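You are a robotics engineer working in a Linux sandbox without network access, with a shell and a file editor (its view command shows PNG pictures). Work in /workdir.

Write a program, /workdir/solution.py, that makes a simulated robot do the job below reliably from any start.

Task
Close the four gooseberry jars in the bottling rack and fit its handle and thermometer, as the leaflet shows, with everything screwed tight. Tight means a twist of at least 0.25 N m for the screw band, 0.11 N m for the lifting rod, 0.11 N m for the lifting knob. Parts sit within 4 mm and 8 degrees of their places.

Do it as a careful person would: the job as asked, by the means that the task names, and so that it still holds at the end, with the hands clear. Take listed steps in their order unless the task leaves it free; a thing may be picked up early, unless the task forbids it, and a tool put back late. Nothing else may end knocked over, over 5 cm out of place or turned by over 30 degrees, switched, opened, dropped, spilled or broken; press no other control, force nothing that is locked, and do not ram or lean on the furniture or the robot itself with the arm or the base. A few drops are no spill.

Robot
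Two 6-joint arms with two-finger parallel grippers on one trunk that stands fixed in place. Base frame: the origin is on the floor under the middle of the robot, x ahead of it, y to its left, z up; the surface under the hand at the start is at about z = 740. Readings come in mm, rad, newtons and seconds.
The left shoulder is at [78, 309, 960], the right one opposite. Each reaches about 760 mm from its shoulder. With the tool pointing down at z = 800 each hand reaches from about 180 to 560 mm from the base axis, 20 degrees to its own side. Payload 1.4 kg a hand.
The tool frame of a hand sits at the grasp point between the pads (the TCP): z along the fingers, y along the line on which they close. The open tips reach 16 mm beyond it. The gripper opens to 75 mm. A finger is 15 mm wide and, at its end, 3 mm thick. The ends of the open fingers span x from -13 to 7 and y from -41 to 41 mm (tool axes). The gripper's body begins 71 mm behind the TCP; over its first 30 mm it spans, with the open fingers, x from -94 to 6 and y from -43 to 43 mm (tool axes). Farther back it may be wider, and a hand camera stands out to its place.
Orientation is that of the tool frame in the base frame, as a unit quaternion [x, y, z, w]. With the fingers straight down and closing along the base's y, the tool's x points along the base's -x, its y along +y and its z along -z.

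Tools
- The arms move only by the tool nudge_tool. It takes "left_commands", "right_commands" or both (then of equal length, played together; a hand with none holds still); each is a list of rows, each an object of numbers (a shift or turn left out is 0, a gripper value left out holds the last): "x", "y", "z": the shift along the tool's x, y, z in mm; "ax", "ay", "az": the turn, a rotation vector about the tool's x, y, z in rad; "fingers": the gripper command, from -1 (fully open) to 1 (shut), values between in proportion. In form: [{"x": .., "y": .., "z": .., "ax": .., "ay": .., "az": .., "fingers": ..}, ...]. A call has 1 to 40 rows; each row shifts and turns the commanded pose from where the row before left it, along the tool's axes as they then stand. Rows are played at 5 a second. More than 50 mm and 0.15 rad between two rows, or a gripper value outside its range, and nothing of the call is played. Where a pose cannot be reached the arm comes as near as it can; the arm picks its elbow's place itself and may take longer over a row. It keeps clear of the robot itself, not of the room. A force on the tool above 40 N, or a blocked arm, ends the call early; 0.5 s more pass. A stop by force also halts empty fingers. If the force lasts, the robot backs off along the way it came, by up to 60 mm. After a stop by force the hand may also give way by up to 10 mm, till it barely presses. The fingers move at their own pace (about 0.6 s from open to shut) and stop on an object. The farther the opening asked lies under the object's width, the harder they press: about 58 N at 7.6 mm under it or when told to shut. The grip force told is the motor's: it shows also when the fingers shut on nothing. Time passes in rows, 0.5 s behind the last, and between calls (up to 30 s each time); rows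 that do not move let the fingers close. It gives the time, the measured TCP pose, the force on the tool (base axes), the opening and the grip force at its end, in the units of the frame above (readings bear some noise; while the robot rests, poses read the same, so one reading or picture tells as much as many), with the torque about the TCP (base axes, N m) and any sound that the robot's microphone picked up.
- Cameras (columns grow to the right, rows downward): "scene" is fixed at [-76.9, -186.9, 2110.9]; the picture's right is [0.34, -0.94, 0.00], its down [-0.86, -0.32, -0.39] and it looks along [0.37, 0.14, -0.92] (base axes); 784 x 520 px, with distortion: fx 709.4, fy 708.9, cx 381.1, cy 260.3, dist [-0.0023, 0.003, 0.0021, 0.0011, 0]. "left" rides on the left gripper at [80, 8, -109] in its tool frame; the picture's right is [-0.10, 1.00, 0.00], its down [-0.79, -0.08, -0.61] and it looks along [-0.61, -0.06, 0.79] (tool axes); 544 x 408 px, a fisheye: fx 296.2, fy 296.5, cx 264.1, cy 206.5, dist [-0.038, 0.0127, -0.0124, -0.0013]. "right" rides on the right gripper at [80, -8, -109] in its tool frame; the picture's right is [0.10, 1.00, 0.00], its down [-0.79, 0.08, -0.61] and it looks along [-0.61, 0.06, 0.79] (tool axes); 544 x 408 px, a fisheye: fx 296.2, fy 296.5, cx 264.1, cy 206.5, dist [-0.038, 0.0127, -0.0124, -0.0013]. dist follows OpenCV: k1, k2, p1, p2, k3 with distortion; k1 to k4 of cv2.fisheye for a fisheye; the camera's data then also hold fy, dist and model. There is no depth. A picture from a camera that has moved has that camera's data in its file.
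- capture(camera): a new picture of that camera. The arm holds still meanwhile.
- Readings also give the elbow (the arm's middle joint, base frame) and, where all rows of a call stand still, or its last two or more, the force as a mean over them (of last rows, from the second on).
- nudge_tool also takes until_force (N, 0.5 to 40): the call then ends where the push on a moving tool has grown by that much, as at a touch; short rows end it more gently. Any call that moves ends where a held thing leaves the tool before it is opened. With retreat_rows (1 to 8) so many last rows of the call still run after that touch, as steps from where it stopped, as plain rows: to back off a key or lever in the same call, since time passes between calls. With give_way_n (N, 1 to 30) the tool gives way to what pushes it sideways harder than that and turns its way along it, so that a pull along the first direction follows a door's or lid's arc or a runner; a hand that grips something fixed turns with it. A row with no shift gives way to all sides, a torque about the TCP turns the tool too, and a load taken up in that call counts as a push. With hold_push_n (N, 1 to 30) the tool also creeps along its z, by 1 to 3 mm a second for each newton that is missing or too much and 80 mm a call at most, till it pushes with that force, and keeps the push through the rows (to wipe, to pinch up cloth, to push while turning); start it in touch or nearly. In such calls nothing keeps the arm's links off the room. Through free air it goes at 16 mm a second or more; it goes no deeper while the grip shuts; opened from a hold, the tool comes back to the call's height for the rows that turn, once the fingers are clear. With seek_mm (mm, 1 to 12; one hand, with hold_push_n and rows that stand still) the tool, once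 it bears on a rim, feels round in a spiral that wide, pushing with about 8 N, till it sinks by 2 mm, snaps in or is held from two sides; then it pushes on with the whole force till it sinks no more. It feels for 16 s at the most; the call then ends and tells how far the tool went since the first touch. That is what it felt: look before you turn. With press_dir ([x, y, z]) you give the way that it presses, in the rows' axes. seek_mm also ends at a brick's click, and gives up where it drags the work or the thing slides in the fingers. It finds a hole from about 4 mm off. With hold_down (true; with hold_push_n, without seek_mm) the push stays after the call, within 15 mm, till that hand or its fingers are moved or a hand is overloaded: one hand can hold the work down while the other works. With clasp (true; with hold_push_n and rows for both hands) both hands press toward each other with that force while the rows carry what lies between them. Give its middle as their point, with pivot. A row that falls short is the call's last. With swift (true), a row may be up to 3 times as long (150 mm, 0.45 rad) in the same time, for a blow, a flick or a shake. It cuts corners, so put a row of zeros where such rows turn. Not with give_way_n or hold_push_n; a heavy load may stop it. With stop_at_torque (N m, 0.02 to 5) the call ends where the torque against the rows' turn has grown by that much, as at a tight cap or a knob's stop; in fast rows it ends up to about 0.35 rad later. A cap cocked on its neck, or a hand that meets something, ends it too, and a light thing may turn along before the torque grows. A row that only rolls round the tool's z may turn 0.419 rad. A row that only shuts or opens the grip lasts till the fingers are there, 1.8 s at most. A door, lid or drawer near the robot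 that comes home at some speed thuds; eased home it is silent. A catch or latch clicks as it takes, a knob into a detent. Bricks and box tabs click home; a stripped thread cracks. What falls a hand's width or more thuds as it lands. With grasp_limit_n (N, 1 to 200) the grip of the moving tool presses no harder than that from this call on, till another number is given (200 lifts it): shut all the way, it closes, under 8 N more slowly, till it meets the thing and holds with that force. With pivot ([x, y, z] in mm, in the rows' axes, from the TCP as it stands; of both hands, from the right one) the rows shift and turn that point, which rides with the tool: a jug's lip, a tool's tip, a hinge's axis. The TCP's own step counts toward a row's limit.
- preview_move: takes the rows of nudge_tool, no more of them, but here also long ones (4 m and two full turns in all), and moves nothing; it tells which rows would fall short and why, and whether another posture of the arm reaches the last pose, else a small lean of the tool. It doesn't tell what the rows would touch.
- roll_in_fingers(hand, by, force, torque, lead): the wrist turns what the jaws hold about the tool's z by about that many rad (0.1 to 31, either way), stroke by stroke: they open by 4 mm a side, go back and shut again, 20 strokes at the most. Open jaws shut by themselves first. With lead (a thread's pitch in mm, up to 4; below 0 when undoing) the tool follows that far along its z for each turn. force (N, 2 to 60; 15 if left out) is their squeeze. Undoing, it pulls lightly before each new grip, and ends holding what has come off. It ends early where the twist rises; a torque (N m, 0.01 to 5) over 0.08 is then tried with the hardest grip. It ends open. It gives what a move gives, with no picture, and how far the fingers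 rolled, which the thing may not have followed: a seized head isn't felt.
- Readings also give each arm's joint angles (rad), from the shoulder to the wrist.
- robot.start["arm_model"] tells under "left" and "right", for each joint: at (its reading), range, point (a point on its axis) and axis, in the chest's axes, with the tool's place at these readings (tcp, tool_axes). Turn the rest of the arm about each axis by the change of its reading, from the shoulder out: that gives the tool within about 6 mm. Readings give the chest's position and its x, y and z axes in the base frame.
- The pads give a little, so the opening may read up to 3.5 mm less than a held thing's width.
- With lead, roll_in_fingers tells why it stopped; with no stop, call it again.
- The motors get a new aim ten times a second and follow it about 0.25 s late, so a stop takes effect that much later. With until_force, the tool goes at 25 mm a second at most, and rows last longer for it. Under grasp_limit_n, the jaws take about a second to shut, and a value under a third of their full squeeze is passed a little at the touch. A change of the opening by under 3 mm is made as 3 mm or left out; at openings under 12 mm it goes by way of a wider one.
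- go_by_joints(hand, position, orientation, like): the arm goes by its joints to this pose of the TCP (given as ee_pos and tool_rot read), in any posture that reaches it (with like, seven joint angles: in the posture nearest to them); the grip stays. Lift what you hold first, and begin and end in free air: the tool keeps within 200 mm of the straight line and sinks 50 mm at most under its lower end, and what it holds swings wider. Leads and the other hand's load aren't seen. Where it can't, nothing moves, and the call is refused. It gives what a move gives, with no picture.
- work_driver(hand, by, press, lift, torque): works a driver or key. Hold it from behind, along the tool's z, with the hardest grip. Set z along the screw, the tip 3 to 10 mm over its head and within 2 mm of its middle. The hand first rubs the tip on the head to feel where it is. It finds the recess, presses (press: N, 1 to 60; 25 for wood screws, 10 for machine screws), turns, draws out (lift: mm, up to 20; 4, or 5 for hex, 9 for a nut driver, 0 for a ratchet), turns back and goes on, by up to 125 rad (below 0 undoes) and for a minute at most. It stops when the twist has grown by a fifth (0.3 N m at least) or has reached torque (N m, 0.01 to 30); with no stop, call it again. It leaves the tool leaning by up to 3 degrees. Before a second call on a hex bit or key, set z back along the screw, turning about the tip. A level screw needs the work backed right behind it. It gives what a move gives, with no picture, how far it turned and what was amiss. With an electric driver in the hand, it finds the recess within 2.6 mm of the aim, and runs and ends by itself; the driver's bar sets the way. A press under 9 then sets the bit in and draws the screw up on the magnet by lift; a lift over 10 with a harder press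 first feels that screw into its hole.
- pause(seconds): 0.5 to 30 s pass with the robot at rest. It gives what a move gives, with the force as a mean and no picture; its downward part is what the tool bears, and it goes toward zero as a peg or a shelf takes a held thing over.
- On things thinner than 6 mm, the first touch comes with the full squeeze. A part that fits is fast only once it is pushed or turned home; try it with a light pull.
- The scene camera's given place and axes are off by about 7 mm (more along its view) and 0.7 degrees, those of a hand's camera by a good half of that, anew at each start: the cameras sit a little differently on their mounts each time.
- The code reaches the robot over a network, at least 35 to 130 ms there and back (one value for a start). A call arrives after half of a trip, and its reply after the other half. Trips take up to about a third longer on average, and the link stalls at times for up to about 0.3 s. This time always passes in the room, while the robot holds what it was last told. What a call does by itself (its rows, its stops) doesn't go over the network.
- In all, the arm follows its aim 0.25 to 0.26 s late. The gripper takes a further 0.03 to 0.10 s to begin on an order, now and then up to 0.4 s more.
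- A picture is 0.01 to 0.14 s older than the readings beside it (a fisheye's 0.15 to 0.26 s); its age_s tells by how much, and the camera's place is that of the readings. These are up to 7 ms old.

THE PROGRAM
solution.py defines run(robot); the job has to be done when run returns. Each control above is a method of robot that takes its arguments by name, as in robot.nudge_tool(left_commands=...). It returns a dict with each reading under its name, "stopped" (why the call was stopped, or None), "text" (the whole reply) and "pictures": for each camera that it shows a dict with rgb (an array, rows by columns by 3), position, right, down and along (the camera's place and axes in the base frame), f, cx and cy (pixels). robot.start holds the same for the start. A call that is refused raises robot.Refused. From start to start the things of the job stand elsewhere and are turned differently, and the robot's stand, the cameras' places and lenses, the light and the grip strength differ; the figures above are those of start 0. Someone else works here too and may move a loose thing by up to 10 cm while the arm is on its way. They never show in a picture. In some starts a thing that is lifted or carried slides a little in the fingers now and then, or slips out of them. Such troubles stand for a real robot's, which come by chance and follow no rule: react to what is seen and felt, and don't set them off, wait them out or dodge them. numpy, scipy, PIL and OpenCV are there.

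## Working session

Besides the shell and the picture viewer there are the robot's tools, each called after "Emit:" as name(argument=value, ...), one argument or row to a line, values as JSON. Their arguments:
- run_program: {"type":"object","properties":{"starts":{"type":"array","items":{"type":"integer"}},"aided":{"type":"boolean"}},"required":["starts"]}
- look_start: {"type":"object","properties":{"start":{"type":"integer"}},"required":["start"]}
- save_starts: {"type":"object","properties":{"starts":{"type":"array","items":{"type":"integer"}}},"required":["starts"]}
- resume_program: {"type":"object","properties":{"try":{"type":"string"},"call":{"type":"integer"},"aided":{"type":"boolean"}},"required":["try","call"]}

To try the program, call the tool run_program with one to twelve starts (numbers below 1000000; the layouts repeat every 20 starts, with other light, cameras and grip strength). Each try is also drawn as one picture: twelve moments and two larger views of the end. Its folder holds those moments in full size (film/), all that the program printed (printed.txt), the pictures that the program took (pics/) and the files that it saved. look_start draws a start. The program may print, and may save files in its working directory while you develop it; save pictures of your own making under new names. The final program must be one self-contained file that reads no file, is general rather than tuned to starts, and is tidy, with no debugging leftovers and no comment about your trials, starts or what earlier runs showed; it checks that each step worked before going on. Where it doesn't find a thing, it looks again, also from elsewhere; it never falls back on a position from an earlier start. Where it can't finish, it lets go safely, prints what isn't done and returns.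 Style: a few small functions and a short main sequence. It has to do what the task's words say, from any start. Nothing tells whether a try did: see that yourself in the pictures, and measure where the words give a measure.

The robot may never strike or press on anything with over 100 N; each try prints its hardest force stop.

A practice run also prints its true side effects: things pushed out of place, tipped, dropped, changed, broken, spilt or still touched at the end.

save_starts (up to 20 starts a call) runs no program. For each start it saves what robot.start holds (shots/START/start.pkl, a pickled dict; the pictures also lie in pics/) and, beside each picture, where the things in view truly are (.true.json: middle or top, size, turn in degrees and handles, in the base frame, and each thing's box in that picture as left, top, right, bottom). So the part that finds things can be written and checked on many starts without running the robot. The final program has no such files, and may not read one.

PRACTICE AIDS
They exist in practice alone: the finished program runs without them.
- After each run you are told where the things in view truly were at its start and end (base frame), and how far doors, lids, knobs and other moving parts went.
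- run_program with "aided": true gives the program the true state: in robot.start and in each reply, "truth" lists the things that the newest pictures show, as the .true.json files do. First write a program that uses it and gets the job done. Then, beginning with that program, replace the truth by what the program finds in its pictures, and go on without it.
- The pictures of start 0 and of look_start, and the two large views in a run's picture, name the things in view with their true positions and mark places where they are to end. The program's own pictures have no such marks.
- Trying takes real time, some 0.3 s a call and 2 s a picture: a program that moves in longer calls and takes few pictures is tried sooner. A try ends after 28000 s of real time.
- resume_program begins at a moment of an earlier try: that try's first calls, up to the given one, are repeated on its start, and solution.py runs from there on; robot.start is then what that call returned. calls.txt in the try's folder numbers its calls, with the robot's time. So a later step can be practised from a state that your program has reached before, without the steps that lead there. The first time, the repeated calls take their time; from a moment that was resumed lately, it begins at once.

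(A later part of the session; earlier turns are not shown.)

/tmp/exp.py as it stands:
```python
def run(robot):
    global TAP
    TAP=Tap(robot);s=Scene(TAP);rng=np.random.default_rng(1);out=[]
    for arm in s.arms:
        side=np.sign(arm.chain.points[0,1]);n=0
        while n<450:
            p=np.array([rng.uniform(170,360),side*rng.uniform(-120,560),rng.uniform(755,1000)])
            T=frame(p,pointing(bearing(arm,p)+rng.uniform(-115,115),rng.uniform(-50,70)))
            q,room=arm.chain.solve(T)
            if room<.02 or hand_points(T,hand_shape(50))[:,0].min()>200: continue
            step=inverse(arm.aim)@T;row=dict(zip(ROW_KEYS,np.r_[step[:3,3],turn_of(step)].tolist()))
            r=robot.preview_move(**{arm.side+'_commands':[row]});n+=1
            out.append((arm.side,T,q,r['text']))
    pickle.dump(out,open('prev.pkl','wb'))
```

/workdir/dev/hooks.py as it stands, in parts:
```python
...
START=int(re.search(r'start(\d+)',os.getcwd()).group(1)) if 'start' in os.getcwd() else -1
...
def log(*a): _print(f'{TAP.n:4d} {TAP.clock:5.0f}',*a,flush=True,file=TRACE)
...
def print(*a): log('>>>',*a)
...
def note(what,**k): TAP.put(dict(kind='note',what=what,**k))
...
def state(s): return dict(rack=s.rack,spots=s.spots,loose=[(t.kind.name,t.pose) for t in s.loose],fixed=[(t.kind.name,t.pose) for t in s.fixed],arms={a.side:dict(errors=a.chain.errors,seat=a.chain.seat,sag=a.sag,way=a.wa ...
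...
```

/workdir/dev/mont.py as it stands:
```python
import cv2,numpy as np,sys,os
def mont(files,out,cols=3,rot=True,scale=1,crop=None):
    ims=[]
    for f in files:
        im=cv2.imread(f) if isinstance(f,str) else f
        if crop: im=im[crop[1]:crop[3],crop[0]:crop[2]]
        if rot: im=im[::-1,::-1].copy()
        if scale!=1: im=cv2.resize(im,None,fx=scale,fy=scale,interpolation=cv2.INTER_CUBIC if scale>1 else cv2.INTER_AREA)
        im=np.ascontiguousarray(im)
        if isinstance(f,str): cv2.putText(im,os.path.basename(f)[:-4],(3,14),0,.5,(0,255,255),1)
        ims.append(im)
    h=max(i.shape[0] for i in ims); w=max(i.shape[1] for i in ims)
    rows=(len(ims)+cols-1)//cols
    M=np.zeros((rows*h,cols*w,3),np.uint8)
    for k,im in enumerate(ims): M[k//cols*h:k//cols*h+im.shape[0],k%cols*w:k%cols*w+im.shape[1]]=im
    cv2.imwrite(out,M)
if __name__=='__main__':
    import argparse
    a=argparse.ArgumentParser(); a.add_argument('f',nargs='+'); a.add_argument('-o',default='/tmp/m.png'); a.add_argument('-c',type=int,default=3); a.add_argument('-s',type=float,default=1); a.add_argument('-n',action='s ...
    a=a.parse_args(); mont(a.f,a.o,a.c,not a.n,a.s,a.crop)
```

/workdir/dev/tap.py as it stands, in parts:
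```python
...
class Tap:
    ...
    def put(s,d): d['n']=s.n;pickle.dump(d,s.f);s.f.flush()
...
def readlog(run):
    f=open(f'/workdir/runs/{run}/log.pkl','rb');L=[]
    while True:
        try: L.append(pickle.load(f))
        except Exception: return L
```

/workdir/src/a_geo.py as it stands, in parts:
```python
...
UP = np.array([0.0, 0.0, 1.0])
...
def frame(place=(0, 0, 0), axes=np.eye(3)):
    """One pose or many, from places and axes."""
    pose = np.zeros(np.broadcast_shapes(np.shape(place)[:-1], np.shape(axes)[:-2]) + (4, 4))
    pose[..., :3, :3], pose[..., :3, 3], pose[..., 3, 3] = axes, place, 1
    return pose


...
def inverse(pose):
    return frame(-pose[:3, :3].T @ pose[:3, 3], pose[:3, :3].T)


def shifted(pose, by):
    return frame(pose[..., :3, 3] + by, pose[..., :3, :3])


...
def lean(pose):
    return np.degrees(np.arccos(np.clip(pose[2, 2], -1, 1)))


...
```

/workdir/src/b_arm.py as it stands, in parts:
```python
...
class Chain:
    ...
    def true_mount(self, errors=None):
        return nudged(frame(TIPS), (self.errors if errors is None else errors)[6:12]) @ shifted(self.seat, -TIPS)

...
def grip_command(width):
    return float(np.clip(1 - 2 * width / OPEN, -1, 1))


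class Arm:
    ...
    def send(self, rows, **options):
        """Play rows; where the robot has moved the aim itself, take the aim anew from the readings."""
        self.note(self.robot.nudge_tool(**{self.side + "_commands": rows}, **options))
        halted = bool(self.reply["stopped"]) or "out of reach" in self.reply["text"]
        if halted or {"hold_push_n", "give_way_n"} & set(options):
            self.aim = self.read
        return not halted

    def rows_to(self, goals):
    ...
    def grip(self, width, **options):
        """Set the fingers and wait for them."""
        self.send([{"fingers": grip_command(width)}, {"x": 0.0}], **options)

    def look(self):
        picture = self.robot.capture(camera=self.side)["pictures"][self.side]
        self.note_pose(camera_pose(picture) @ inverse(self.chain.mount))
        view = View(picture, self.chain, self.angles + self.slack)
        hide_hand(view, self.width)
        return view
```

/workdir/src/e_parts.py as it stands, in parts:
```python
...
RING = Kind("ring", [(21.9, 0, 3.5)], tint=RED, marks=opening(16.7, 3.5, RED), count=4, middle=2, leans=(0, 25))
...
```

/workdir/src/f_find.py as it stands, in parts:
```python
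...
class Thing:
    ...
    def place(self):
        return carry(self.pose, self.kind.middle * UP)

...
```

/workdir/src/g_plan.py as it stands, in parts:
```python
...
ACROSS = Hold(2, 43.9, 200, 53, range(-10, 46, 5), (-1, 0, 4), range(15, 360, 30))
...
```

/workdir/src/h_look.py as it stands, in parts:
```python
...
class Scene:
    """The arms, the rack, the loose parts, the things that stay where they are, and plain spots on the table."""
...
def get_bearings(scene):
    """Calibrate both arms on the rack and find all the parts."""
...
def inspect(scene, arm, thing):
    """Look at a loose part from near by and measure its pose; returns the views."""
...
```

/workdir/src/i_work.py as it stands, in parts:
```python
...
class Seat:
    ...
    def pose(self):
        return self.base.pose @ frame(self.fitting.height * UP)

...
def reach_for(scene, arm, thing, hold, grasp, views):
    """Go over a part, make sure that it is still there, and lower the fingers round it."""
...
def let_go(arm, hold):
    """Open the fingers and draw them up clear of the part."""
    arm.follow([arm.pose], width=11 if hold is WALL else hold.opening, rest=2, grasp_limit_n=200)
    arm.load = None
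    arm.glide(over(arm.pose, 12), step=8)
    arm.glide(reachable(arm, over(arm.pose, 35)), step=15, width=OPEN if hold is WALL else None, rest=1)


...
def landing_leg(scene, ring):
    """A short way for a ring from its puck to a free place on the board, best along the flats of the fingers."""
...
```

```bash
cd /workdir; cat build.py dev/hooks.py dev/tap.py dev/lib.py dev/sub.py dev/rep.py dev/hops.py dev/exp.py; ls runs | tail -30; ls /tmp/*.py
```

```text
"""build.py [dev]: concatenate src/*.py into solution.py (dev: with the tracing hooks)."""
import glob,sys
text=''.join(open(f).read() for f in sorted(glob.glob('/workdir/src/[a-y]_*.py')))
if len(sys.argv)>1:
    text+='\n\n'+open('/workdir/dev/tap.py').read()+'\n'+open('/workdir/dev/hooks.py').read()
    for f in sys.argv[2:]: text+='\n'+open(f).read()
open('/workdir/solution.py','w').write(text);print(len(text.split('\n')),'lines')
# ---- development tracing
import os,re,traceback,io
cv2.setNumThreads(1)
np.set_printoptions(precision=1,suppress=True,linewidth=200)
TAP=None;SCENE=None;LASTFIT=[]
START=int(re.search(r'start(\d+)',os.getcwd()).group(1)) if 'start' in os.getcwd() else -1
TRACE=open('trace.txt','w') if START>=0 else None
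def log(*a): _print(f'{TAP.n:4d} {TAP.clock:5.0f}',*a,flush=True,file=TRACE)
import builtins;_print=builtins.print
def print(*a): log('>>>',*a)
def dg(a,b): g=gap(a,b);return f'{g[:3]}{np.degrees(g[3:])}'
def hook(f):
    name=f.__name__.rstrip('_');orig=globals()[name];globals()[name]=lambda *a,**k:f(orig,*a,**k)
_look=Arm.look
def _look2(self):
    v=_look(self);v.n=TAP.n
    TAP.put(dict(kind='view',side=self.side,pose=v.pose,tool=v.tool,angles=v.angles,width=float(self.width),errors=self.chain.errors,mount=self.chain.true_mount(),tag=traceback.extract_stack()[-2].name))
    return v
Arm.look=_look2
_send=Arm.send
def _send2(self,rows,**o):
    r=_send(self,rows,**o);t=self.reply['text']
    extra=[l for l in t.split('\n') if 'sound' in l]
    if extra or not r and 'torque grew' not in t: log('   !',self.side,self.reply['stopped'],extra,[l[:150] for l in t.split('\n') if 'reach' in l],self.pose[:3,3])
    return r
Arm.send=_send2
def note(what,**k): TAP.put(dict(kind='note',what=what,**k))
def truth(kind,place):
    l=[t for t in TAP.truth or [] if kind.name in t['name'] and np.hypot(*(np.array(t['centre'][:2])-place[:2]))<30]
    return ' '.join(f"truth{t['centre']}{t['foot_top_z'][0]} y{t['yaw']} t{t['tilt']}" for t in l)
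@hook
def fit_pose_(o,*a,**k):
    f=o(*a,**k);LASTFIT.append(f);del LASTFIT[:-10];return f
@hook
def get_bearings_(o,s):
    o(s);log('rack',s.rack[:2,3],round(heading(s.rack),1),'cpu',round(time.process_time()),' '.join(f'{t.kind.name[:3]}({t.place[0]:.0f},{t.place[1]:.0f},{lean(t.pose):.0f})' for t in s.loose))
LASTMATCH=[]
@hook
def best_match_(o,V,*a):
    r=o(V,*a);LASTMATCH[:]=[[v.n for v in V],round(float(r[0]),2),r[1][:3,3],round(lean(r[1]))];return r
@hook
def take_stock_(o,s,V):
    n=len(s.loose);o(s,V)
    if n: log('STOCK',' '.join(f'{t.kind.name[:3]}({t.place[0]:.0f},{t.place[1]:.0f},{lean(t.pose):.0f})' for t in s.loose[n:]))
@hook
def hop_(o,s,ring,leg,V):
    p=ring.place;o(s,ring,leg,V);log('  hop',(ring.place-p)[:2])
@hook
def put_down_(o,s,arm,end):
    t=arm.load;o(s,arm,end);log('  PUT DOWN',t.kind.name,t.place,f'lean {lean(t.pose):.0f}')
@hook
def inspect_(o,s,arm,t):
    p=t.place;n=TAP.n
    try: V=o(s,arm,t)
    except Trouble: note('inspect',part=t.kind.name,pose=t.pose,ok=False,views=LASTMATCH[0]);log('inspect FAIL',t.kind.name,p,LASTMATCH[1:],truth(t.kind,p));raise
    note('inspect',part=t.kind.name,pose=t.pose,ok=True,views=[v.n for v in V])
    log('inspect',t.kind.name,arm.side[0],t.pose[:3,3],f'lean {lean(t.pose):.1f} yaw {wrapped(heading(t.pose),60):.0f} moved',t.place-p,f'score {likeness(V,t.kind,t.pose):.2f}',truth(t.kind,t.place));return V
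@hook
def refine_(o,V,t,*a,**k):
    p=t.pose@frame(t.kind.middle*UP);r=o(V,t,*a,**k);note('refine',part=t.kind.name,pose=t.pose,views=[v.n for v in V],by=traceback.extract_stack()[-3].name,score=r)
    log('  refine',dg(p,t.pose@frame(t.kind.middle*UP)),f'score {r:.2f} share {LASTFIT[-1].share:.2f}',truth(t.kind,t.place));return r
@hook
def reach_for_(o,s,arm,t,hold,grasp,V):
    o(s,arm,t,hold,grasp,V);log('  at',arm.side[0],f'pitch {180-lean(grasp):.0f}',dg(t.pose@grasp,arm.pose),'F',arm.force)
@hook
def check_load_(o,arm,*a):
    P=frame(arm.hold.height*UP);h=arm.held
    try: v=o(arm,*a)
    except Trouble: log('  load lost w',arm.width);raise
    note('load',part=arm.load.kind.name,pose=arm.load.pose,views=[v.n],held=arm.held)
    log('  load w',arm.width,'pad',carry(arm.held,arm.hold.height*UP),dg(h@P,arm.held@P),f'share {LASTFIT[-1].share:.2f}');return v
@hook
def aim_at_(o,s,v,seat):
    r=o(s,v,seat);note('aim',part=seat.base.kind.name,pose=shifted(seat.base.pose,r[:3,3]-seat.pose[:3,3]),views=[v.n]);log('  aim',seat.pose[:3,3],r[:3,3]-seat.pose[:3,3],f'share {LASTFIT[-1].share:.2f}');return r
@hook
def press_(o,arm,goal,h):
    m=gap(goal,arm.pose)[:3];r=o(arm,goal,h);log(f'   press {h:.0f} from',m,'to',gap(goal,arm.pose)[:3],'F',arm.force,'w',arm.width);return r
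STROKES=[]
@hook
def stroke_(o,arm,poses,hold,tw):
    f=arm.follow;info=[]
    def follow(p,**k):
        z=arm.pose[2,3];r=f(p,**k)
        if 'stop_at_torque' in k: info.append(f'{arm.pose[2,3]-z:.1f}/{float(arm.torque[2]):.2f}')
        return r
    arm.follow=follow
    try: r=o(arm,poses,hold,tw)
    finally: del arm.follow
    STROKES.append(f"{r[0]:.0f}{'S' if r[1] else ''}:{info[0]}");return r
@hook
def tighten_(o,*a):
    del STROKES[:]
    try: return o(*a)
    finally: log('  strokes',' '.join(STROKES))
@hook
def widest_stroke_(o,*a):
    r=o(*a);log('  stroke',r[0].side[0],f'pitch {180-lean(r[1][0]):.0f} n {len(r[1])}');return r
@hook
def rack_moved_(o,s,v):
    r=o(s,v);f=LASTFIT[-1];log('  rack',dg(s.rack,f.pose),f'share {f.share:.2f} count {f.count:.0f}');return r
@hook
def find_rack_(o,s,arm):
    p=s.rack;o(s,arm);log('  RACK found',dg(p,s.rack),[round(f.share,2) for f in LASTFIT[-4:]])
class Pick(pickle.Pickler):
    def persistent_id(s,x):
        if x is TAP: return 'tap'
        if isinstance(x,Kind): return 'kind:'+x.name
def state(s): return dict(rack=s.rack,spots=s.spots,loose=[(t.kind.name,t.pose) for t in s.loose],fixed=[(t.kind.name,t.pose) for t in s.fixed],arms={a.side:dict(errors=a.chain.errors,seat=a.chain.seat,sag=a.sag,way=a.way,slack=a.slack,aim=a.aim) for a in s.arms})
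@hook
def install_(o,s,seat):
    note('state',part=seat.kind.name,**state(s));log('==',seat.kind.name,'cpu',round(time.process_time()))
    if seat.kind.name in SKIP.get(START,SKIP.get(None,())): return
    try: o(s,seat)
    except Trouble as e:
        log('FAILED',e)
        if not GO_ON: raise
SKIP={};GO_ON=True
@hook
def run_(o,robot):
    global TAP
    TAP=Tap(robot);o(TAP);log('end cpu',round(time.process_time()))
def restore(robot,run,n):
    """scene as it was at the state note of an earlier try"""
    global TAP
    L=readlog(run);d=[d for d in L if d['kind']=='note' and d['what']=='state' and d['n']==n][0]
    class R:
        start=L[0]['reply'];Refused=robot.Refused
        def __getattr__(s,k): return getattr(robot,k)
    TAP=Tap(R());s=Scene(TAP);K={k.name:k for k in globals().values() if isinstance(k,Kind)}
    s.rack=d['rack'];s.spots=d['spots'];s.loose=[Thing(K[k],p) for k,p in d['loose']];s.fixed=[Thing(K[k],p) for k,p in d['fixed']]
    r=TAP.pause(seconds=.5)
    for a in s.arms:
        e=d['arms'][a.side];a.note(r);a.chain.errors=e['errors'];a.chain.seat=e['seat'];a.sag,a.way,a.slack,a.aim=e['sag'],e['way'],e['slack'],e['aim']
    return s
# development-only recorder: wraps the robot and logs every call without the pixels
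import pickle,time
class Tap:
    def __init__(s,robot):
        s._r=robot;s.start=robot.start;s.Refused=robot.Refused;s.f=open('log.pkl','wb');s.n=0;s.truth=robot.start.get('truth');s.clock=robot.start.get('clock',0)
        s.put(dict(kind='start',reply=s.strip(robot.start)))
    def strip(s,r):
        r=dict(r)
        if r.get('pictures'): r['pictures']={c:{k:v for k,v in p.items() if k!='rgb'} for c,p in r['pictures'].items()}
        return r
    def put(s,d): d['n']=s.n;pickle.dump(d,s.f);s.f.flush()
    def __getattr__(s,name):
        def call(**kw):
            r=getattr(s._r,name)(**kw);s.n+=1
            if r.get('truth'): s.truth=r['truth']
            s.clock=r.get('clock',s.clock)
            s.put(dict(kind=name,args=kw,reply=s.strip(r)));return r
        return call
def readlog(run):
    f=open(f'/workdir/runs/{run}/log.pkl','rb');L=[]
    while True:
        try: L.append(pickle.load(f))
        except Exception: return L
import os
os.environ.setdefault('OMP_NUM_THREADS','1');os.environ.setdefault('OPENBLAS_NUM_THREADS','1')
import glob,pickle,sys,json,time
for _f in sorted(glob.glob('/workdir/src/[a-y]_*.py')): exec(compile(open(_f).read(),_f,'exec'))
cv2.setNumThreads(1)
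np.set_printoptions(precision=2,suppress=True,linewidth=200)
from mont import mont
from tap import Tap,readlog
def load(run): return pickle.load(open(f'/workdir/runs/{run}/log.pkl','rb'))
_look=Arm.look
def _look2(self):
    v=_look(self)
    if isinstance(self.robot,Tap):
        v.n=self.robot.n
        self.robot.put(dict(kind='view',side=self.side,pose=v.pose,tool=v.tool,angles=v.angles,width=float(self.width),errors=self.chain.errors,mount=self.chain.true_mount(),tag=getattr(self.robot,'tag','') if 'tag' in self.robot.__dict__ else ''))
    return v
Arm.look=_look2
def picfiles(run):
    return [f for f in sorted(glob.glob(f'/workdir/runs/{run}/pics/*.png'),key=lambda f:int(os.path.basename(f).split('_')[0])) if not os.path.basename(f).startswith('000')]
def views(run,L=None,only=None):
    L=L or readlog(run);out=[];files=picfiles(run);k=-1;CH={h:Chain(L[0]['reply'],h) for h in('left','right')}
    ncap=sum(d['kind']=='capture' for d in L);files=files[len(files)-ncap:]
    for i,d in enumerate(L):
        if d['kind']=='capture': k+=1;c=d
        if d['kind']=='view' and (only is None or only(d)):
            p=dict(c['reply']['pictures'][d['side']]);assert d['side'] in files[k],(files[k],d['side'])
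            p['rgb']=cv2.imread(files[k])[...,::-1]
            v=View(p,CH[d['side']],d['angles']);v.__dict__.update({k:d[k] for k in('pose','tool','angles','width','errors','tag','n','side','mount')});v.file=files[k];v.raw=p['rgb'];v.truth=c['reply'].get('truth');hide_hand(v,v.width);out.append(v)
    return out
def resumed(robot,run,upto=10**9):
    L=readlog(run);now=robot.start;print('resume keys',[k for k in now if not k.startswith(('left','right'))])
    robot=Tap(robot);robot.start=L[0]['reply'];A={h:Arm(robot,h) for h in('left','right')}
    robot.f.seek(0);robot.f.truncate();robot.put(L[0])
    for d in L:
        if d['n']>upto: break
        if d['kind']=='view': A[d['side']].chain.errors=d['errors']
    r=robot.pause(seconds=.5)
    for a in A.values(): a.note(r);a.aim=a.read
    return robot,A,L
class Zoom:
    """upright pinhole crop of a view about a 3D point; half = half width in mm at the point"""
    def __init__(s,v,point,half=45,size=560,gamma=1,up=UP):
        point=np.asarray(point,float);z=unit(point-v.eye);x=np.cross(z,up)
        if np.linalg.norm(x)<.15: x=-v.pose[:3,0]-z*(z@-v.pose[:3,0])
        x=unit(x);y=np.cross(z,x);s.R=np.c_[x,y,z];s.eye=v.eye;s.f=size/2/half*np.linalg.norm(point-v.eye);s.c=size/2;s.v=v
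        g=np.stack(np.meshgrid(np.arange(size),np.arange(size)),-1)
        px=v.pixels(s.eye+s.rays(g)*100)
        im=cv2.remap(np.ascontiguousarray(v.raw),np.float32(px),None,cv2.INTER_CUBIC)
        if gamma!=1: im=np.uint8(255*(im/255.)**gamma)
        s.im=np.ascontiguousarray(im[...,::-1])
    def rays(s,g):
        g=np.asarray(g,float);return unit(np.concatenate([(g-s.c)/s.f,np.ones(g.shape[:-1]+(1,))],-1))@s.R.T
    def px(s,P):
        l=(np.asarray(P,float)-s.eye)@s.R;return l[...,:2]/l[...,2:]*s.f+s.c
    def dots(s,P,col=(0,0,255),r=1):
        for p in s.px(np.reshape(P,(-1,3))):
            if np.abs(p).max()<5000: cv2.circle(s.im,tuple(np.round(p*16).astype(int).tolist()),int(r*16),col,-1,cv2.LINE_AA,4)
        return s
    def ring(s,pose,r,z,col=(0,0,255),n=36): return s.dots(carry(pose,compass(n)*r+z*UP),col)
    def text(s,t): cv2.putText(s.im,str(t),(3,14),0,.5,(0,0,255),1);return s
def show(zs,cols=3,out='/tmp/m.png'): mont([z.im if hasattr(z,'im') else z for z in zs],out,cols,False)
def tri(eyes,rays):
    A=sum(np.eye(3)-np.outer(r,r) for r in rays);b=sum((np.eye(3)-np.outer(r,r))@e for e,r in zip(eyes,rays));P=np.linalg.solve(A,b)
    return P,[np.linalg.norm(np.cross(P-e,r)) for e,r in zip(eyes,rays)]
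def drawn(v,kind,T,half=40,size=400,gamma=1,centre=None,reach=2):
    z=Zoom(v,carry(T,[0,0,kind.stack[:,1:].mean() if centre is None else centre]),half,size,gamma)
    e=kind.outline(carry(inverse(T),v.eye));e,px,n,w=find_edges(v,T,e,reach);p0=v.pixels(carry(T,e.points));ok=(w>.3)&(np.abs(((px-p0)*n).sum(1))<.8)
    z.dots(carry(T,e.points[ok]),(255,0,0),1.3).dots(carry(T,e.points[~ok]),(0,0,255),1.3);return z
KD={k.name:k for k in KINDS+(POCKET,TUBE,STUD,FLATS)}
def notes(run,what=None,part=None,L=None):
    return [d for d in L or readlog(run) if d['kind']=='note' and (what is None or d['what']==what) and (part is None or d.get('part')==part)]
def viewmap(run,L=None,ns=None):
    return {v.n:v for v in views(run,L,None if ns is None else (lambda d:d['n'] in ns))}
def track(run,side,L=None):
    """list of (n, rows, aim poses, read pose, reply, args) per nudge of that arm"""
    L=L or readlog(run);rd=lambda r:frame(r[side+'_ee_pos'],Rotation.from_quat(r[side+'_tool_rot']).as_matrix());aim=rd(L[0]['reply']);out=[]
    for d in L:
        if d['kind']=='nudge_tool' and side+'_commands' in d['args']:
            aims=[aim]
            for row in d['args'][side+'_commands']:
                s=[row.get(k,0) for k in ROW_KEYS];aim=aim@frame(s[:3],turn(s[3:]));aims.append(aim)
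            r=d['reply'];out.append((d['n'],np.array(aims),rd(r),r,d['args']))
            if r['stopped'] or 'out of reach' in r['text']: aim=rd(r)
    return out
def sub(p,*pairs):
    s=open('/workdir/'+p).read()
    for a,b in zip(pairs[::2],pairs[1::2]):
        assert a in s,(p,a)
        s=s.replace(a,b)
    open('/workdir/'+p,'w').write(s)
def cut(p,a,b,new):
    s=open('/workdir/'+p).read();i=s.index(a);j=s.index(b,i) if b else len(s)
    open('/workdir/'+p,'w').write(s[:i]+new+s[j:])
"""rep.py NNN : short digest of each trace"""
import sys,glob,re
for d in sorted(glob.glob(f'/workdir/runs/{sys.argv[1]}_start*'),key=lambda d:int(d.split('start')[1])):
    L=open(d+'/trace.txt').read().split('\n');print('##',d.split('_')[-1],L[-2][:40] if len(L)>1 else '');k=''
    for l in L:
        m=re.search(r'== (\w+)',l)
        if m: k=m.group(1)
        if re.search(r'>>>|FAIL|STOCK|RACK|PUT DOWN|sound',l) or ('!' in l and not (k=='ring' and 'left the' in l)): print('  ',k[:4],re.sub(r'\s+',' ',l)[:190])
from lib import *
import re
for run in sorted(glob.glob(f'/workdir/runs/{sys.argv[1]}_start*')):
    run=run.split('/')[-1];L=readlog(run);TR=open(f'/workdir/runs/{run}/trace.txt').read().split('\n')
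    calls=[d for d in L if d['kind'] in('nudge_tool','capture')]
    for i,d in enumerate(calls):
        if d['kind']!='nudge_tool': continue
        side='left' if 'left_commands' in d['args'] else 'right';rows=d['args'][side+'_commands']
        if abs(rows[0].get('fingers',9)-grip_command(41.2))>1e-4: continue
        g=d['reply'];h=calls[i+1]['reply'];P=lambda r:np.array(r[side+'_ee_pos']);R=Rotation.from_quat(g[side+'_tool_rot']).as_matrix()
        pre=[c['reply'].get('truth') for c in calls[:i] if c['reply'].get('truth') and c['kind']=='capture'][-1]
        post=[c['reply'].get('truth') for c in calls[i:] if c['reply'].get('truth') and c['kind']=='capture'][:2]
        r0=min([t for t in pre if 'ring' in t['name']] or [dict(centre=[0,0,0])],key=lambda t:np.hypot(*(np.array(t['centre'])-P(g))[:2]))['centre']
        hr=calls[i+1]['args'][side+'_commands'];way=R@np.sum([[r[k] for k in 'xyz'] for r in hr],0)
        r1=min([t for p in post for t in p if 'ring' in t['name']] or [dict(centre=[0,0,0],tilt=0)],key=lambda t:np.hypot(*(np.array(t['centre'])-r0-way*.4)[:2]))
        at=[l for l in TR if re.match(r'\s*\d+ +\d+   at',l) and int(l.split()[0])==d['n']-1]
        print(run[9:],d['n'],side[0],f"p{np.degrees(np.arccos(-R[2,2])):.0f} ax{np.degrees(np.arcsin(abs(R[:,1]@unit(way*[1,1,0])))):.0f}",'w',g[side+'_gripper_width'],g[side+'_grasp_force'],'>',h[side+'_gripper_width'],h[side+'_grasp_force'],'rows',len(hr),'S' if h['stopped'] else '-',(P(h)-P(g)).round(),'way',way[:2].round(),'ring',np.array(r1['centre'])-r0,r1['tilt'],re.sub(r'\s+',' ',at[0].split('[')[1]) if at else '')
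from lib import *
park={'left':frame([230,480,970],pointing(20)),'right':frame([230,-480,970],pointing(-20))}
def say(a,t,goal=None):
    r=a.reply;m=gap(goal,a.pose) if goal is not None else np.r_[a.pose[:3,3],0,0,0]
    extra=' | '.join(l for l in r['text'].split('\n') if l and not l.startswith(('left_','right_','chest','clock','stopped')) and 'joints allow' not in l and 'a turn about' not in l)
    print(f"{a.robot.n:3d} {t:10s} p{m[:3].round(1)} r{np.degrees(m[3:]).round(1)} F{a.force.round(1)} T{a.torque[2]:.2f} w{a.width} g{a.squeeze} {r['stopped'] or ''} {extra[:300]}",flush=True)
def at(point,yaw,pitch,local=(0,0,8)):
    R=pointing(yaw,pitch);return frame(np.array(point,float)-R@np.array(local,float),R)
def up(T,h): return shifted(T,[0,0,h])
def hop(a,T,z):
    if a.pose[2,3]<z-5: a.glide(up(a.pose,z-a.pose[2,3]))
    a.swing(up(T,max(0,z-T[2,3])));a.glide(T,rest=1)
def truth(robot,name,near=None):
    for t in robot.truth or []:
        if name in t['name'] and (near is None or np.hypot(*(np.array(t['centre'][:2])-near[:2]))<45): print('   truth',t['name'],t['centre'],t['yaw'],t['tilt'],t['foot_top_z'])
def refit(a,rack,held=None,filled=()):
    v=a.look()
    if held is not None: hide(v,carry(a.pose,held),3)
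    f=fit_pose([v],rack,lambda e:rack_outline(e,filled),[4,4,4,.3,.3,2]);print('rack',gap(rack,f.pose)[:3],np.degrees(gap(rack,f.pose)[3:]),f.share,f.count);return f.pose
def cyl(T,pose,r,z0,z1): return carry(inverse(T)@pose,np.vstack([compass(12)*r+z*UP for z in(z0,z1)]))
def locate(a,kind,T,G,heights=(70,25),spread=(5,5,5,1,1,1)):
    V=[]
    for i,h in enumerate(heights):
        P=up(G,h)
        if i==0: P=shifted(P,-P[:3,0]*[1,1,0]*30);hop(a,P,930)
        else: a.glide(P,rest=2)
        V.append(a.look())
    f=fit_pose(V,T,kind.outline,spread,(10,6,4,3,2,2));print('located',kind.name,f.pose[:3,3],round(f.share,2));return f.pose
def exhibit(a,b):
    s=1 if a.side=='left' else -1
    P=frame([340,s*90,1000],pointing(0,20));hop(a,P,940);a.look()
    tgt=carry(a.pose,[0,0,12])
    for pitch,dz in((52,0),(80,0)):
        T=aimed(b,tgt,pointing(s*55,pitch),190,-22)
        if b.chain.readings_for(T)[1]>.02: b.swing(T,rest=2);b.look()
        else: print('no exhibit',pitch)
    b.swing(park[b.side])
def stepdown(a,P,hs,tag=''):
    for h in hs: a.follow([up(P,h)],rest=1);say(a,f'{tag}h{h}',P)
def pick(a,kind,T,hz,yaw,pitch,local,opening,force,heights=(70,25)):
    a.grip(opening);T=locate(a,kind,T,at(carry(T,hz*UP),yaw,pitch,local),heights);G=at(carry(T,hz*UP),yaw,pitch,local)
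    a.settle(up(G,heights[-1]-5));a.glide(G,step=8,rest=1);a.settle(G);say(a,'settled',G);a.look()
    a.grip(0,grasp_limit_n=force);say(a,'grip',G);a.look();held=inverse(a.pose)@T
    a.glide(up(G,40),step=8,rest=2);say(a,'lift',G);v=a.look()
    f=fit_pose([v],a.pose@held,kind.outline,[3,3,3,5,5,5]);h2=inverse(a.pose)@f.pose;print('held',held[:3,3],h2[:3,3],np.degrees(gap(held,h2)[3:]),f.share)
    return held
def putat(a,held,rack,local,yaw,clear,hull,filled):
    def goal():
        P=frame(carry(rack,local))@inverse(held);c=carry(rack,local);R=spin(yaw-heading(P)+180);return frame(c+R@(P[:3,3]-c),R@P[:3,:3])
    hop(a,up(goal(),clear+15),900);a.settle(up(goal(),clear+15));rack=refit(a,rack,hull,filled);P=goal();a.settle(up(P,clear),.3);say(a,'hover',P);a.look();return P
def turned(P,c,deg):
    R=spin(deg);return frame(c+R@(P[:3,3]-c),R@P[:3,:3])
def putat(a,held,rack,local,yaw,clear,hull,filled,z=880):
    def goal(yaw):
        P=frame(carry(rack,local))@inverse(held);return turned(P,carry(rack,local),yaw-heading(P)+180)
    if yaw is None:
        yaw=max(range(-180,180,10),key=lambda y:min(.3,a.chain.readings_for(np.array([goal(y),up(goal(y),max(clear+15,z-goal(y)[2,3]))]))[1].min())-abs(wrapped(y-bearing(a,goal(y)[:3,3])))/1000);print('yaw',yaw)
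    hop(a,up(goal(yaw),clear+15),z);a.settle(up(goal(yaw),clear+15),1.5);rack=refit(a,rack,hull,filled);P=goal(yaw);a.settle(up(P,clear),.5);say(a,'hover',P);a.look();return P
def reachable(a,T):
    d=unit((a.chain.points[0]-T[:3,3])*[1,1,0])
    for k in range(60):
        if a.chain.readings_for(shifted(T,d*k*4))[1]>.03: break
    return shifted(T,d*k*4)
def hop(a,T,z):
    if a.pose[2,3]<z-5: a.glide(reachable(a,up(a.pose,z-a.pose[2,3])))
    a.swing(reachable(a,up(T,max(0,z-T[2,3]))));a.glide(T,rest=1)
def pick(a,kind,T,hz,yaw,pitch,local,opening,force,heights=(70,25),lift=40):
    a.grip(opening,grasp_limit_n=200);T=locate(a,kind,T,at(carry(T,hz*UP),yaw,pitch,local),heights);G=at(carry(T,hz*UP),yaw,pitch,local)
    for h in(heights[-1]-5,10,4): a.settle(up(G,h),.5,2)
    a.settle(G,.8,2);say(a,'settled',G);a.look()
    a.grip(0,grasp_limit_n=force);say(a,'grip',G);a.look();held=inverse(a.pose)@T;held[1,3]-=carry(held,hz*UP)[1]
    a.glide(up(a.pose,lift),step=8,rest=2);say(a,'lift',G);v=a.look()
    f=fit_pose([v],a.pose@held,kind.outline,[1,1,1,3,3,.1],pivot=hz*UP);h2=inverse(a.pose)@f.pose;print('held',held[:3,3],h2[:3,3],np.degrees(gap(held,h2)[3:]),f.share)
    return h2
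def locate(a,kind,T,G,heights=(70,25),spread=(5,5,5,1,1,1)):
    V=[]
    for i,h in enumerate(heights):
        P=up(G,h)
        if i==0: P=reachable(a,shifted(P,P[:3,0]*[1,1,0]*30));hop(a,P,960)
        else: a.glide(P,rest=1)
        V.append(a.look())
    f=fit_pose(V,T,kind.outline,spread,(10,6,4,3,2,2));print('located',kind.name,f.pose[:3,3],round(f.share,2));return f.pose
def screw(a,held,hz,width,force,limit,span=(45,-45),strokes=8):
    P=a.pose;c=carry(P@held,hz*UP);y0=wrapped(heading(P)+180);b=bearing(a,c)
    def G(yaw,z): return up(turned(P,c,yaw-y0),z)
    yaw=y0;tot=0
    for stroke in range(strokes):
        z=a.pose[2,3]-P[2,3];out=[];ok=True
        while yaw>b+span[1]+10 and ok:
            ok=a.follow([G(yaw-k,z-3) for k in(5,10,15,20,25,30)],stop_at_torque=limit);tot+=yaw-wrapped(heading(a.pose)+180);yaw-=30
            out.append(f'{(carry(a.pose@held,hz*UP)-c).round(1)} F{a.force[2]} T{a.torque[2]}')
        print(stroke,round(tot),' | '.join(out),a.reply['stopped'] or '',[l for l in a.reply['text'].split('\n') if 'sound' in l]);a.look()
        if not ok: break
        z=a.pose[2,3]-P[2,3];yaw=wrapped(heading(a.pose)+180);a.follow([G(yaw,z)],width=width+12,rest=1,grasp_limit_n=200)
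        a.follow([G(y,z) for y in np.linspace(yaw,b+span[0],13)[1:]]);yaw=b+span[0];a.settle(G(yaw,z),1,2);a.grip(0,grasp_limit_n=force)
def screw(a,P,c,width,force,limit,span=(45,-45),strokes=8,look=False):
    """P: nominal grip pose (fixed height), c: point on axis"""
    y0=wrapped(heading(P)+180);b=bearing(a,c)
    def G(yaw,z): return up(turned(P,c,yaw-y0),z)
    tot=0
    for stroke in range(strokes):
        yaw=wrapped(heading(a.pose)+180);z=a.pose[2,3]-P[2,3];ok=True;t0=a.robot.clock
        if yaw>b+span[1]+10:
            ok=a.follow([G(y,z-3) for y in np.arange(yaw-6,b+span[1],-6)],stop_at_torque=limit);tot+=yaw-wrapped(heading(a.pose)+180)
            print(stroke,round(tot),f'z{z:.1f} F{a.force} T{a.torque[2]} t{a.robot.clock-t0:.1f}',a.reply['stopped'] or '',[l for l in a.reply['text'].split('\n') if 'sound' in l])
        if look: a.look()
        if not ok: break
        z=a.pose[2,3]-P[2,3];yaw=wrapped(heading(a.pose)+180);a.follow([G(yaw,z)],width=width+12,rest=1,grasp_limit_n=200)
        a.follow([G(y,0) for y in np.linspace(yaw,b+span[0],13)[1:]]);a.settle(G(b+span[0],0),1.5,2);a.grip(0,grasp_limit_n=force)
    return G
def curve(a,G,steps,z=-2):
    y0=wrapped(heading(a.pose)+180);z+=a.pose[2,3]-G(0,0)[2,3];out=[]
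    for k in steps:
        a.follow([G(y0-k,z)]);out.append(f"{k}:{wrapped(y0-heading(a.pose)-180):.0f}/{a.torque[2]}"+''.join(l for l in a.reply['text'].split('\n') if 'sound' in l or 'stopped' in l))
    print(' '.join(out),'g',a.squeeze)
042_start29
042_start38
043_start24
043_start29
043_start33
043_start38
044_start24
044_start29
044_start33
044_start38
045_start24
045_start29
045_start33
045_start38
046_start24
046_start29
046_start33
047_start24
047_start29
047_start33
047_start38
048_start24
049_start0
049_start12
049_start15
049_start2
049_start3
049_start6
049_start7
049_start9
/tmp/a.py
/tmp/b.py
/tmp/ba.py
/tmp/ba2.py
/tmp/ba3.py
/tmp/cfg.py
/tmp/det.py
/tmp/e.py
/tmp/exp.py
/tmp/fing.py
/tmp/fing2.py
/tmp/m.py
/tmp/ringexp.py
/tmp/t.py
```

```bash
cd /workdir; cat /tmp/ringexp.py | head -80; cat /tmp/cfg.py; cat > /tmp/a.py <<'E'
from lib import *
for run in sorted(os.listdir('/workdir/runs')):
    if int(run[:3])>=42: continue
    try: L=readlog(run)
    except Exception as e: continue
    if L and isinstance(L[0],list): L=L[0]
    out=[]
    for d in L:
        if not isinstance(d,dict) or d.get('kind')!='nudge_tool': continue
        for side in ('left','right'):
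            rows=d['args'].get(side+'_commands')
            if not rows: continue
            r=d['reply'];w=r[side+'_gripper_width'];f=[x['fingers'] for x in rows if 'fingers' in x]
            if side=='left' and 24.5<w<44.5 and r[side+'_ee_pos'][2]<830 and r[side+'_ee_pos'][1]>-50 and not(35.5<w<37.5):
                out.append(f"{d.get('n')}:c{(1-f[-1])*37.5:.1f}" if f else f"{d.get('n')}:")
                out[-1]+=f"L{d['args'].get('grasp_limit_n','')} w{w} g{r[side+'_grasp_force']} z{r[side+'_ee_pos'][2]:.0f}"
    if out: print(run,' | '.join(out[:14]))
E
dev/py /tmp/a.py | cut -c1-520 | head -40
```

```text
def run(robot):
    global TAP
    TAP=Tap(robot);s=Scene(TAP);get_bearings(s);note('state',part='x',**state(s))
    rings=sorted([t for t in s.loose if t.kind is RING],key=lambda t:abs(t.place[0]-430))
    width,lim,depth,steps=PARAMS[START]
    ACROSS.__init__(2,43.9,9,53,range(-10, 41, 5),pad=(-1,0,depth))
    for ring in rings:
      for attempt in range(2):
       try:
        leg=landing_leg(s,ring);arm=leg.arm
        V=inspect(s,arm,ring);z=ring.pose[2,3];ring.pose=frame([*ring.pose[:2,3],762]);home=ring.pose.copy();leg=landing_leg(s,ring);arm=leg.arm
        s.park(but=arm);travel(s,arm,over(home@leg.grasp,25),width=53,rest=1);refine(V+[arm.look()],ring);home=frame([*ring.pose[:2,3],762])
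        approach(arm,home@leg.grasp);arm.settle(home@leg.grasp,1.0,3)
        start,way=arm.pose,(leg.end[:3,3]-home[:3,3])*[1,1,0]
        arm.grip(width,grasp_limit_n=lim);w=arm.width;g=arm.squeeze;d0=(inverse(arm.pose)@[*home[:2,3],763.8,1])[:3]
        P=shifted(start,np.array([min(a,np.linalg.norm(way))*unit(way)+h*UP for a,h in steps]))
        ok=arm.follow(P)
        w2=arm.width;g2=arm.squeeze;end=arm.pose[:3,3]-start[:3,3]
        def tr(): return min([t for t in TAP.truth if 'ring' in t['name'] and not any(o is not ring and np.hypot(*(np.array(t['centre'][:2])-o.place[:2]))<12 for o in rings)] or [dict(centre=[0,0,0],tilt=0)],key=lambda t:np.hypot(*(np.array(t['centre'][:2])-leg.end[:2,3])))
        if not ok: arm.follow(P[-1:])
        w3=arm.width;g3=arm.squeeze
        let_go(arm,ACROSS);arm.look();t=tr()
        log(f'HOP {arm.side[0]} pitch {180-lean(leg.grasp):.0f} z {z:.1f} d {d0} w {w} g {g} -> {w2} g {g2} -> {w3} g {g3} way {way[:2]} hand {end} ring {np.array(t["centre"])-home[:3,3]} tilt {t["tilt"]}')
        if np.linalg.norm(np.array(t['centre'])-home[:3,3])>5: ring.pose=frame(t['centre']);break
       except Trouble as e: log('T',e)
A=[(0,20),(45,18),(99,3)];C=[(0,22),(27,21),(99,18),(99,3)]
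PARAMS={24:(41.2,200,4,A),29:(41.2,200,4,C),38:(41.2,200,4,A),33:(41.2,200,4,C)}
008_start18 57:c0.0L3 w43.9 g6.2 z780 | 59:L w30.6 g0.0 z806
009_start18 18:c0.0L4 w43.9 g5.1 z777 | 20:L w29.6 g0.1 z802
010_start18 16:c0.0L9 w43.5 g8.8 z778 | 18:L w43.5 g9.2 z778 | 19:L w43.5 g9.3 z778 | 20:L w43.5 g9.3 z779 | 22:L w29.2 g8.8 z784 | 36:c0.0L18 w38.4 g14.3 z776 | 38:L w38.4 g14.5 z776 | 39:L w38.4 g14.4 z776 | 40:L w38.4 g14.0 z777 | 42:L w38.4 g14.8 z777 | 43:L w38.4 g14.1 z777 | 44:L w38.4 g15.1 z783 | 46:L w38.4 g14.2 z784 | 47:L w38.4 g14.5 z784
011_start18 17:c43.0L w43.9 g5.0 z777 | 19:L w43.9 g5.2 z778 | 21:L w43.9 g5.1 z779 | 23:L w43.9 g5.0 z780 | 25:L w43.9 g5.6 z781 | 27:L w43.9 g4.0 z782 | 29:L w43.9 g5.3 z782 | 31:L w43.2 g0.3 z784 | 33:c40.0L w40.1 g0.0 z784
012_start18 14:c43.0L w43.9 g5.0 z776 | 15:L w43.9 g4.5 z779 | 16:L w43.2 g0.8 z783 | 25:c42.0L w43.5 g8.1 z776 | 26:L w43.5 g8.9 z780 | 27:L w42.2 g0.2 z785 | 41:c42.0L w43.5 g7.4 z776 | 42:L w42.5 g2.8 z781 | 43:L w42.2 g0.1 z785 | 44:L w42.2 g0.1 z787
013_start18 13:c41.0L3 w43.9 g5.2 z772 | 15:L w39.1 g0.5 z795 | 17:L w39.1 g0.0 z796 | 23:c38.0L w38.1 g0.1 z797 | 25:c35.0L w35.0 g0.0 z797 | 27:c32.0L w32.0 g0.0 z796 | 29:c29.0L w28.2 g0.0 z797
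014_start18 17:c34.0L3 w43.9 g5.8 z770 | 18:L w33.0 g0.1 z792 | 39:c26.0L3 w43.9 g5.0 z771 | 40:L w25.8 g0.0 z794 | 60:c0.0L1 w43.9 g5.5 z772 | 61:L w34.0 g0.1 z794
015_start18 17:c43.3L w43.9 g5.9 z770 | 18:L w43.2 g0.8 z792 | 35:c42.5L w43.5 g6.9 z770 | 36:L w42.2 g0.3 z790 | 57:c41.5L w42.5 g7.3 z771 | 58:L w41.1 g0.8 z790
016_start18 15:c39.5L9 w43.9 g11.3 z772 | 16:c42.8L w42.8 g0.1 z776
022_start18 16:c0.0L20 w41.1 g17.0 z778 | 18:L w41.1 g16.7 z817
023_start18 8:L w40.1 g0.1 z808 | 10:L w40.1 g0.0 z802 | 11:L w40.1 g0.1 z803 | 12:L w40.1 g0.0 z801 | 13:L w40.1 g0.0 z800 | 14:L w40.1 g0.1 z800 | 15:L w40.1 g0.1 z782 | 16:L w40.1 g0.0 z780 | 17:L w40.1 g0.1 z780
038_start1 423:c39.5L9 w41.0 g0.1 z794 | 424:c42.8L w43.9 g0.1 z799 | 444:c39.5L9 w43.4 g11.0 z767 | 445:c42.8L w42.5 g0.0 z770 | 463:c39.5L9 w43.9 g9.4 z764 | 464:c42.8L w41.9 g0.1 z788 | 485:c39.5L9 w42.7 g10.7 z772 | 486:c42.8L w43.6 g0.1 z775
038_start8 230:c39.5L9 w43.7 g12.3 z771 | 231:c42.8L w42.5 g0.0 z774 | 249:c39.5L9 w43.7 g9.0 z771 | 250:c42.8L w42.2 g0.0 z777 | 272:c39.5L9 w43.3 g12.1 z774 | 273:c42.8L w42.9 g0.1 z777 | 330:L w27.0 g0.1 z780 | 529:c37.0L w42.2 g0.0 z803 | 577:c37.0L w38.5 g0.1 z804 | 579:L w38.5 g0.1 z802 | 580:L w38.5 g0.1 z793 | 581:L w38.5 g0.0 z786 | 582:L w38.5 g0.1 z780
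039_start8 16:c38.0L9 w44.0 g6.1 z770 | 17:c42.0L w41.1 g0.2 z789 | 25:L w41.1 g0.0 z788 | 37:c37.0L9 w44.0 g12.1 z771 | 38:c41.0L w41.8 g0.0 z792 | 46:L w41.8 g0.1 z792 | 55:c36.0L9 w43.7 g12.1 z768 | 56:c40.0L w38.9 g0.0 z786 | 64:L w38.9 g0.0 z786 | 73:c35.0L9 w42.9 g10.8 z771 | 74:c39.0L w38.1 g0.0 z786 | 82:L w38.1 g0.1 z786 | 93:c33.0L9 w42.9 g8.7 z771 | 94:c37.0L w38.5 g0.1 z791
040_start8 13:c0.0L200 w43.3 g58.0 z776 | 34:c0.0L25 w43.3 g22.6 z778 | 56:c0.0L12 w43.7 g12.4 z779 | 77:c41.5L200 w43.7 g13.4 z776 | 79:L w40.7 g0.8 z785 | 86:L w40.3 g0.0 z784 | 101:c40.0L200 w43.3 g28.5 z776 | 103:L w41.8 g21.3 z780 | 110:L w42.5 g24.6 z780 | 122:c37.0L200 w42.9 g57.5 z778 | 146:c33.0L200 w43.3 g58.1 z777 | 148:L w32.9 g0.1 z794 | 155:L w32.9 g0.0 z794 | 170:c25.0L200 w43.3 g58.5 z778
041_start24 81:c25.0L200 w43.1 g60.1 z779 | 82:L w25.0 g0.0 z799 | 86:L w25.0 g0.0 z799 | 88:L w25.0 g0.0 z801 | 89:L w25.0 g0.0 z792 | 90:L w25.0 g0.1 z785 | 107:c25.0L200 w42.0 g60.1 z777 | 108:L w31.3 g47.8 z786 | 112:L w31.3 g47.2 z786 | 123:c25.0L200 w42.7 g60.1 z778 | 124:L w25.3 g0.0 z819 | 128:L w25.3 g0.1 z818 | 143:c25.0L200 w43.0 g59.4 z778 | 144:L w31.8 g59.4 z802
041_start29 81:c42.5L200 w43.0 g0.1 z772 | 88:L w34.3 g48.4 z787 | 89:L w34.3 g48.4 z786 | 90:L w34.3 g48.4 z782 | 107:c42.5L200 w43.7 g6.8 z772 | 131:c25.0L200 w42.0 g52.4 z773 | 132:L w31.3 g32.9 z794 | 136:L w31.1 g51.2 z794 | 138:L w31.1 g50.9 z791 | 139:L w31.1 g50.9 z782 | 140:L w31.1 g50.8 z780 | 153:c25.0L30 w42.2 g30.0 z774 | 154:L w24.7 g0.1 z805 | 158:L w24.7 g0.1 z805
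041_start38 81:c22.0L200 w43.3 g56.9 z771 | 82:L w38.4 g57.1 z779 | 86:L w38.3 g57.3 z778 | 104:c28.0L200 w43.0 g56.8 z770 | 105:L w38.0 g57.1 z781 | 109:L w38.0 g56.5 z781
```

```bash
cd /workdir
cat > /tmp/ringexp.py <<'E'
def ringtruth(arm,home):
    t=min([t for t in TAP.truth if 'ring' in t['name']] or [dict(centre=[0,0,0],tilt=0,size=0)],key=lambda t:np.hypot(*(np.array(t['centre'][:2])-home[:2])))
    return np.array(t['centre']),t['tilt'],t.get('size')
def run(robot):
    global TAP
    TAP=Tap(robot);s=Scene(TAP);get_bearings(s);note('state',part='x',**state(s))
    rings=sorted([t for t in s.loose if t.kind is RING],key=lambda t:abs(t.place[0]-430))
    for ring,(w0,w1,lim) in zip(rings,PARAMS[START]):
       try:
        leg=landing_leg(s,ring);arm=leg.arm
        V=inspect(s,arm,ring);leg=landing_leg(s,ring);arm=leg.arm;ring.pose=frame(ring.pose[:3,3])
        reach_for(s,arm,ring,ACROSS,leg.grasp,V);arm.look();c0=ringtruth(arm,ring.place)[0]
        start=arm.pose;arm.grip(w0,grasp_limit_n=lim);log(f'EXP {w0} {w1} {lim} pitch {180-lean(leg.grasp):.0f} w {arm.width} g {arm.squeeze} d',(inverse(arm.pose)@[*ring.place,1])[:3])
        rows=arm.rows_to([shifted(arm.aim,14*UP),shifted(arm.aim,22*UP)])
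        if w1: rows[1]['fingers']=grip_command(w1)
        arm.send(rows);t0=TAP.clock
        log(' lifted',arm.pose[:3,3]-start[:3,3],arm.width,arm.squeeze)
        for k in range(4):
            TAP.capture(camera=arm.side);c,tilt,size=ringtruth(arm,ring.place);TAP.put(dict(kind='view',side=arm.side,pose=arm.pose@arm.chain.true_mount(),tool=arm.pose,angles=arm.angles,width=float(arm.width),errors=arm.chain.errors,mount=arm.chain.true_mount(),tag='exp'))
            if k: arm.note(TAP.pause(seconds=.5))
            log(f'  t {TAP.clock-t0:.2f}',c-c0,tilt,size,arm.width,arm.squeeze)
        let_go(arm,ACROSS)
       except Trouble as e: log('T',e)
PARAMS={24:[(42,None,200),(42,39,200),(42,36,200),(42,32,200)],29:[(40,None,200),(38,None,200),(42,28,200),(42,22,200)],38:[(42,38,200),(42,34,200),(42,30,200),(42,0,1)]}
E
python build.py dev /tmp/ringexp.py
```

```text
1965 lines
```

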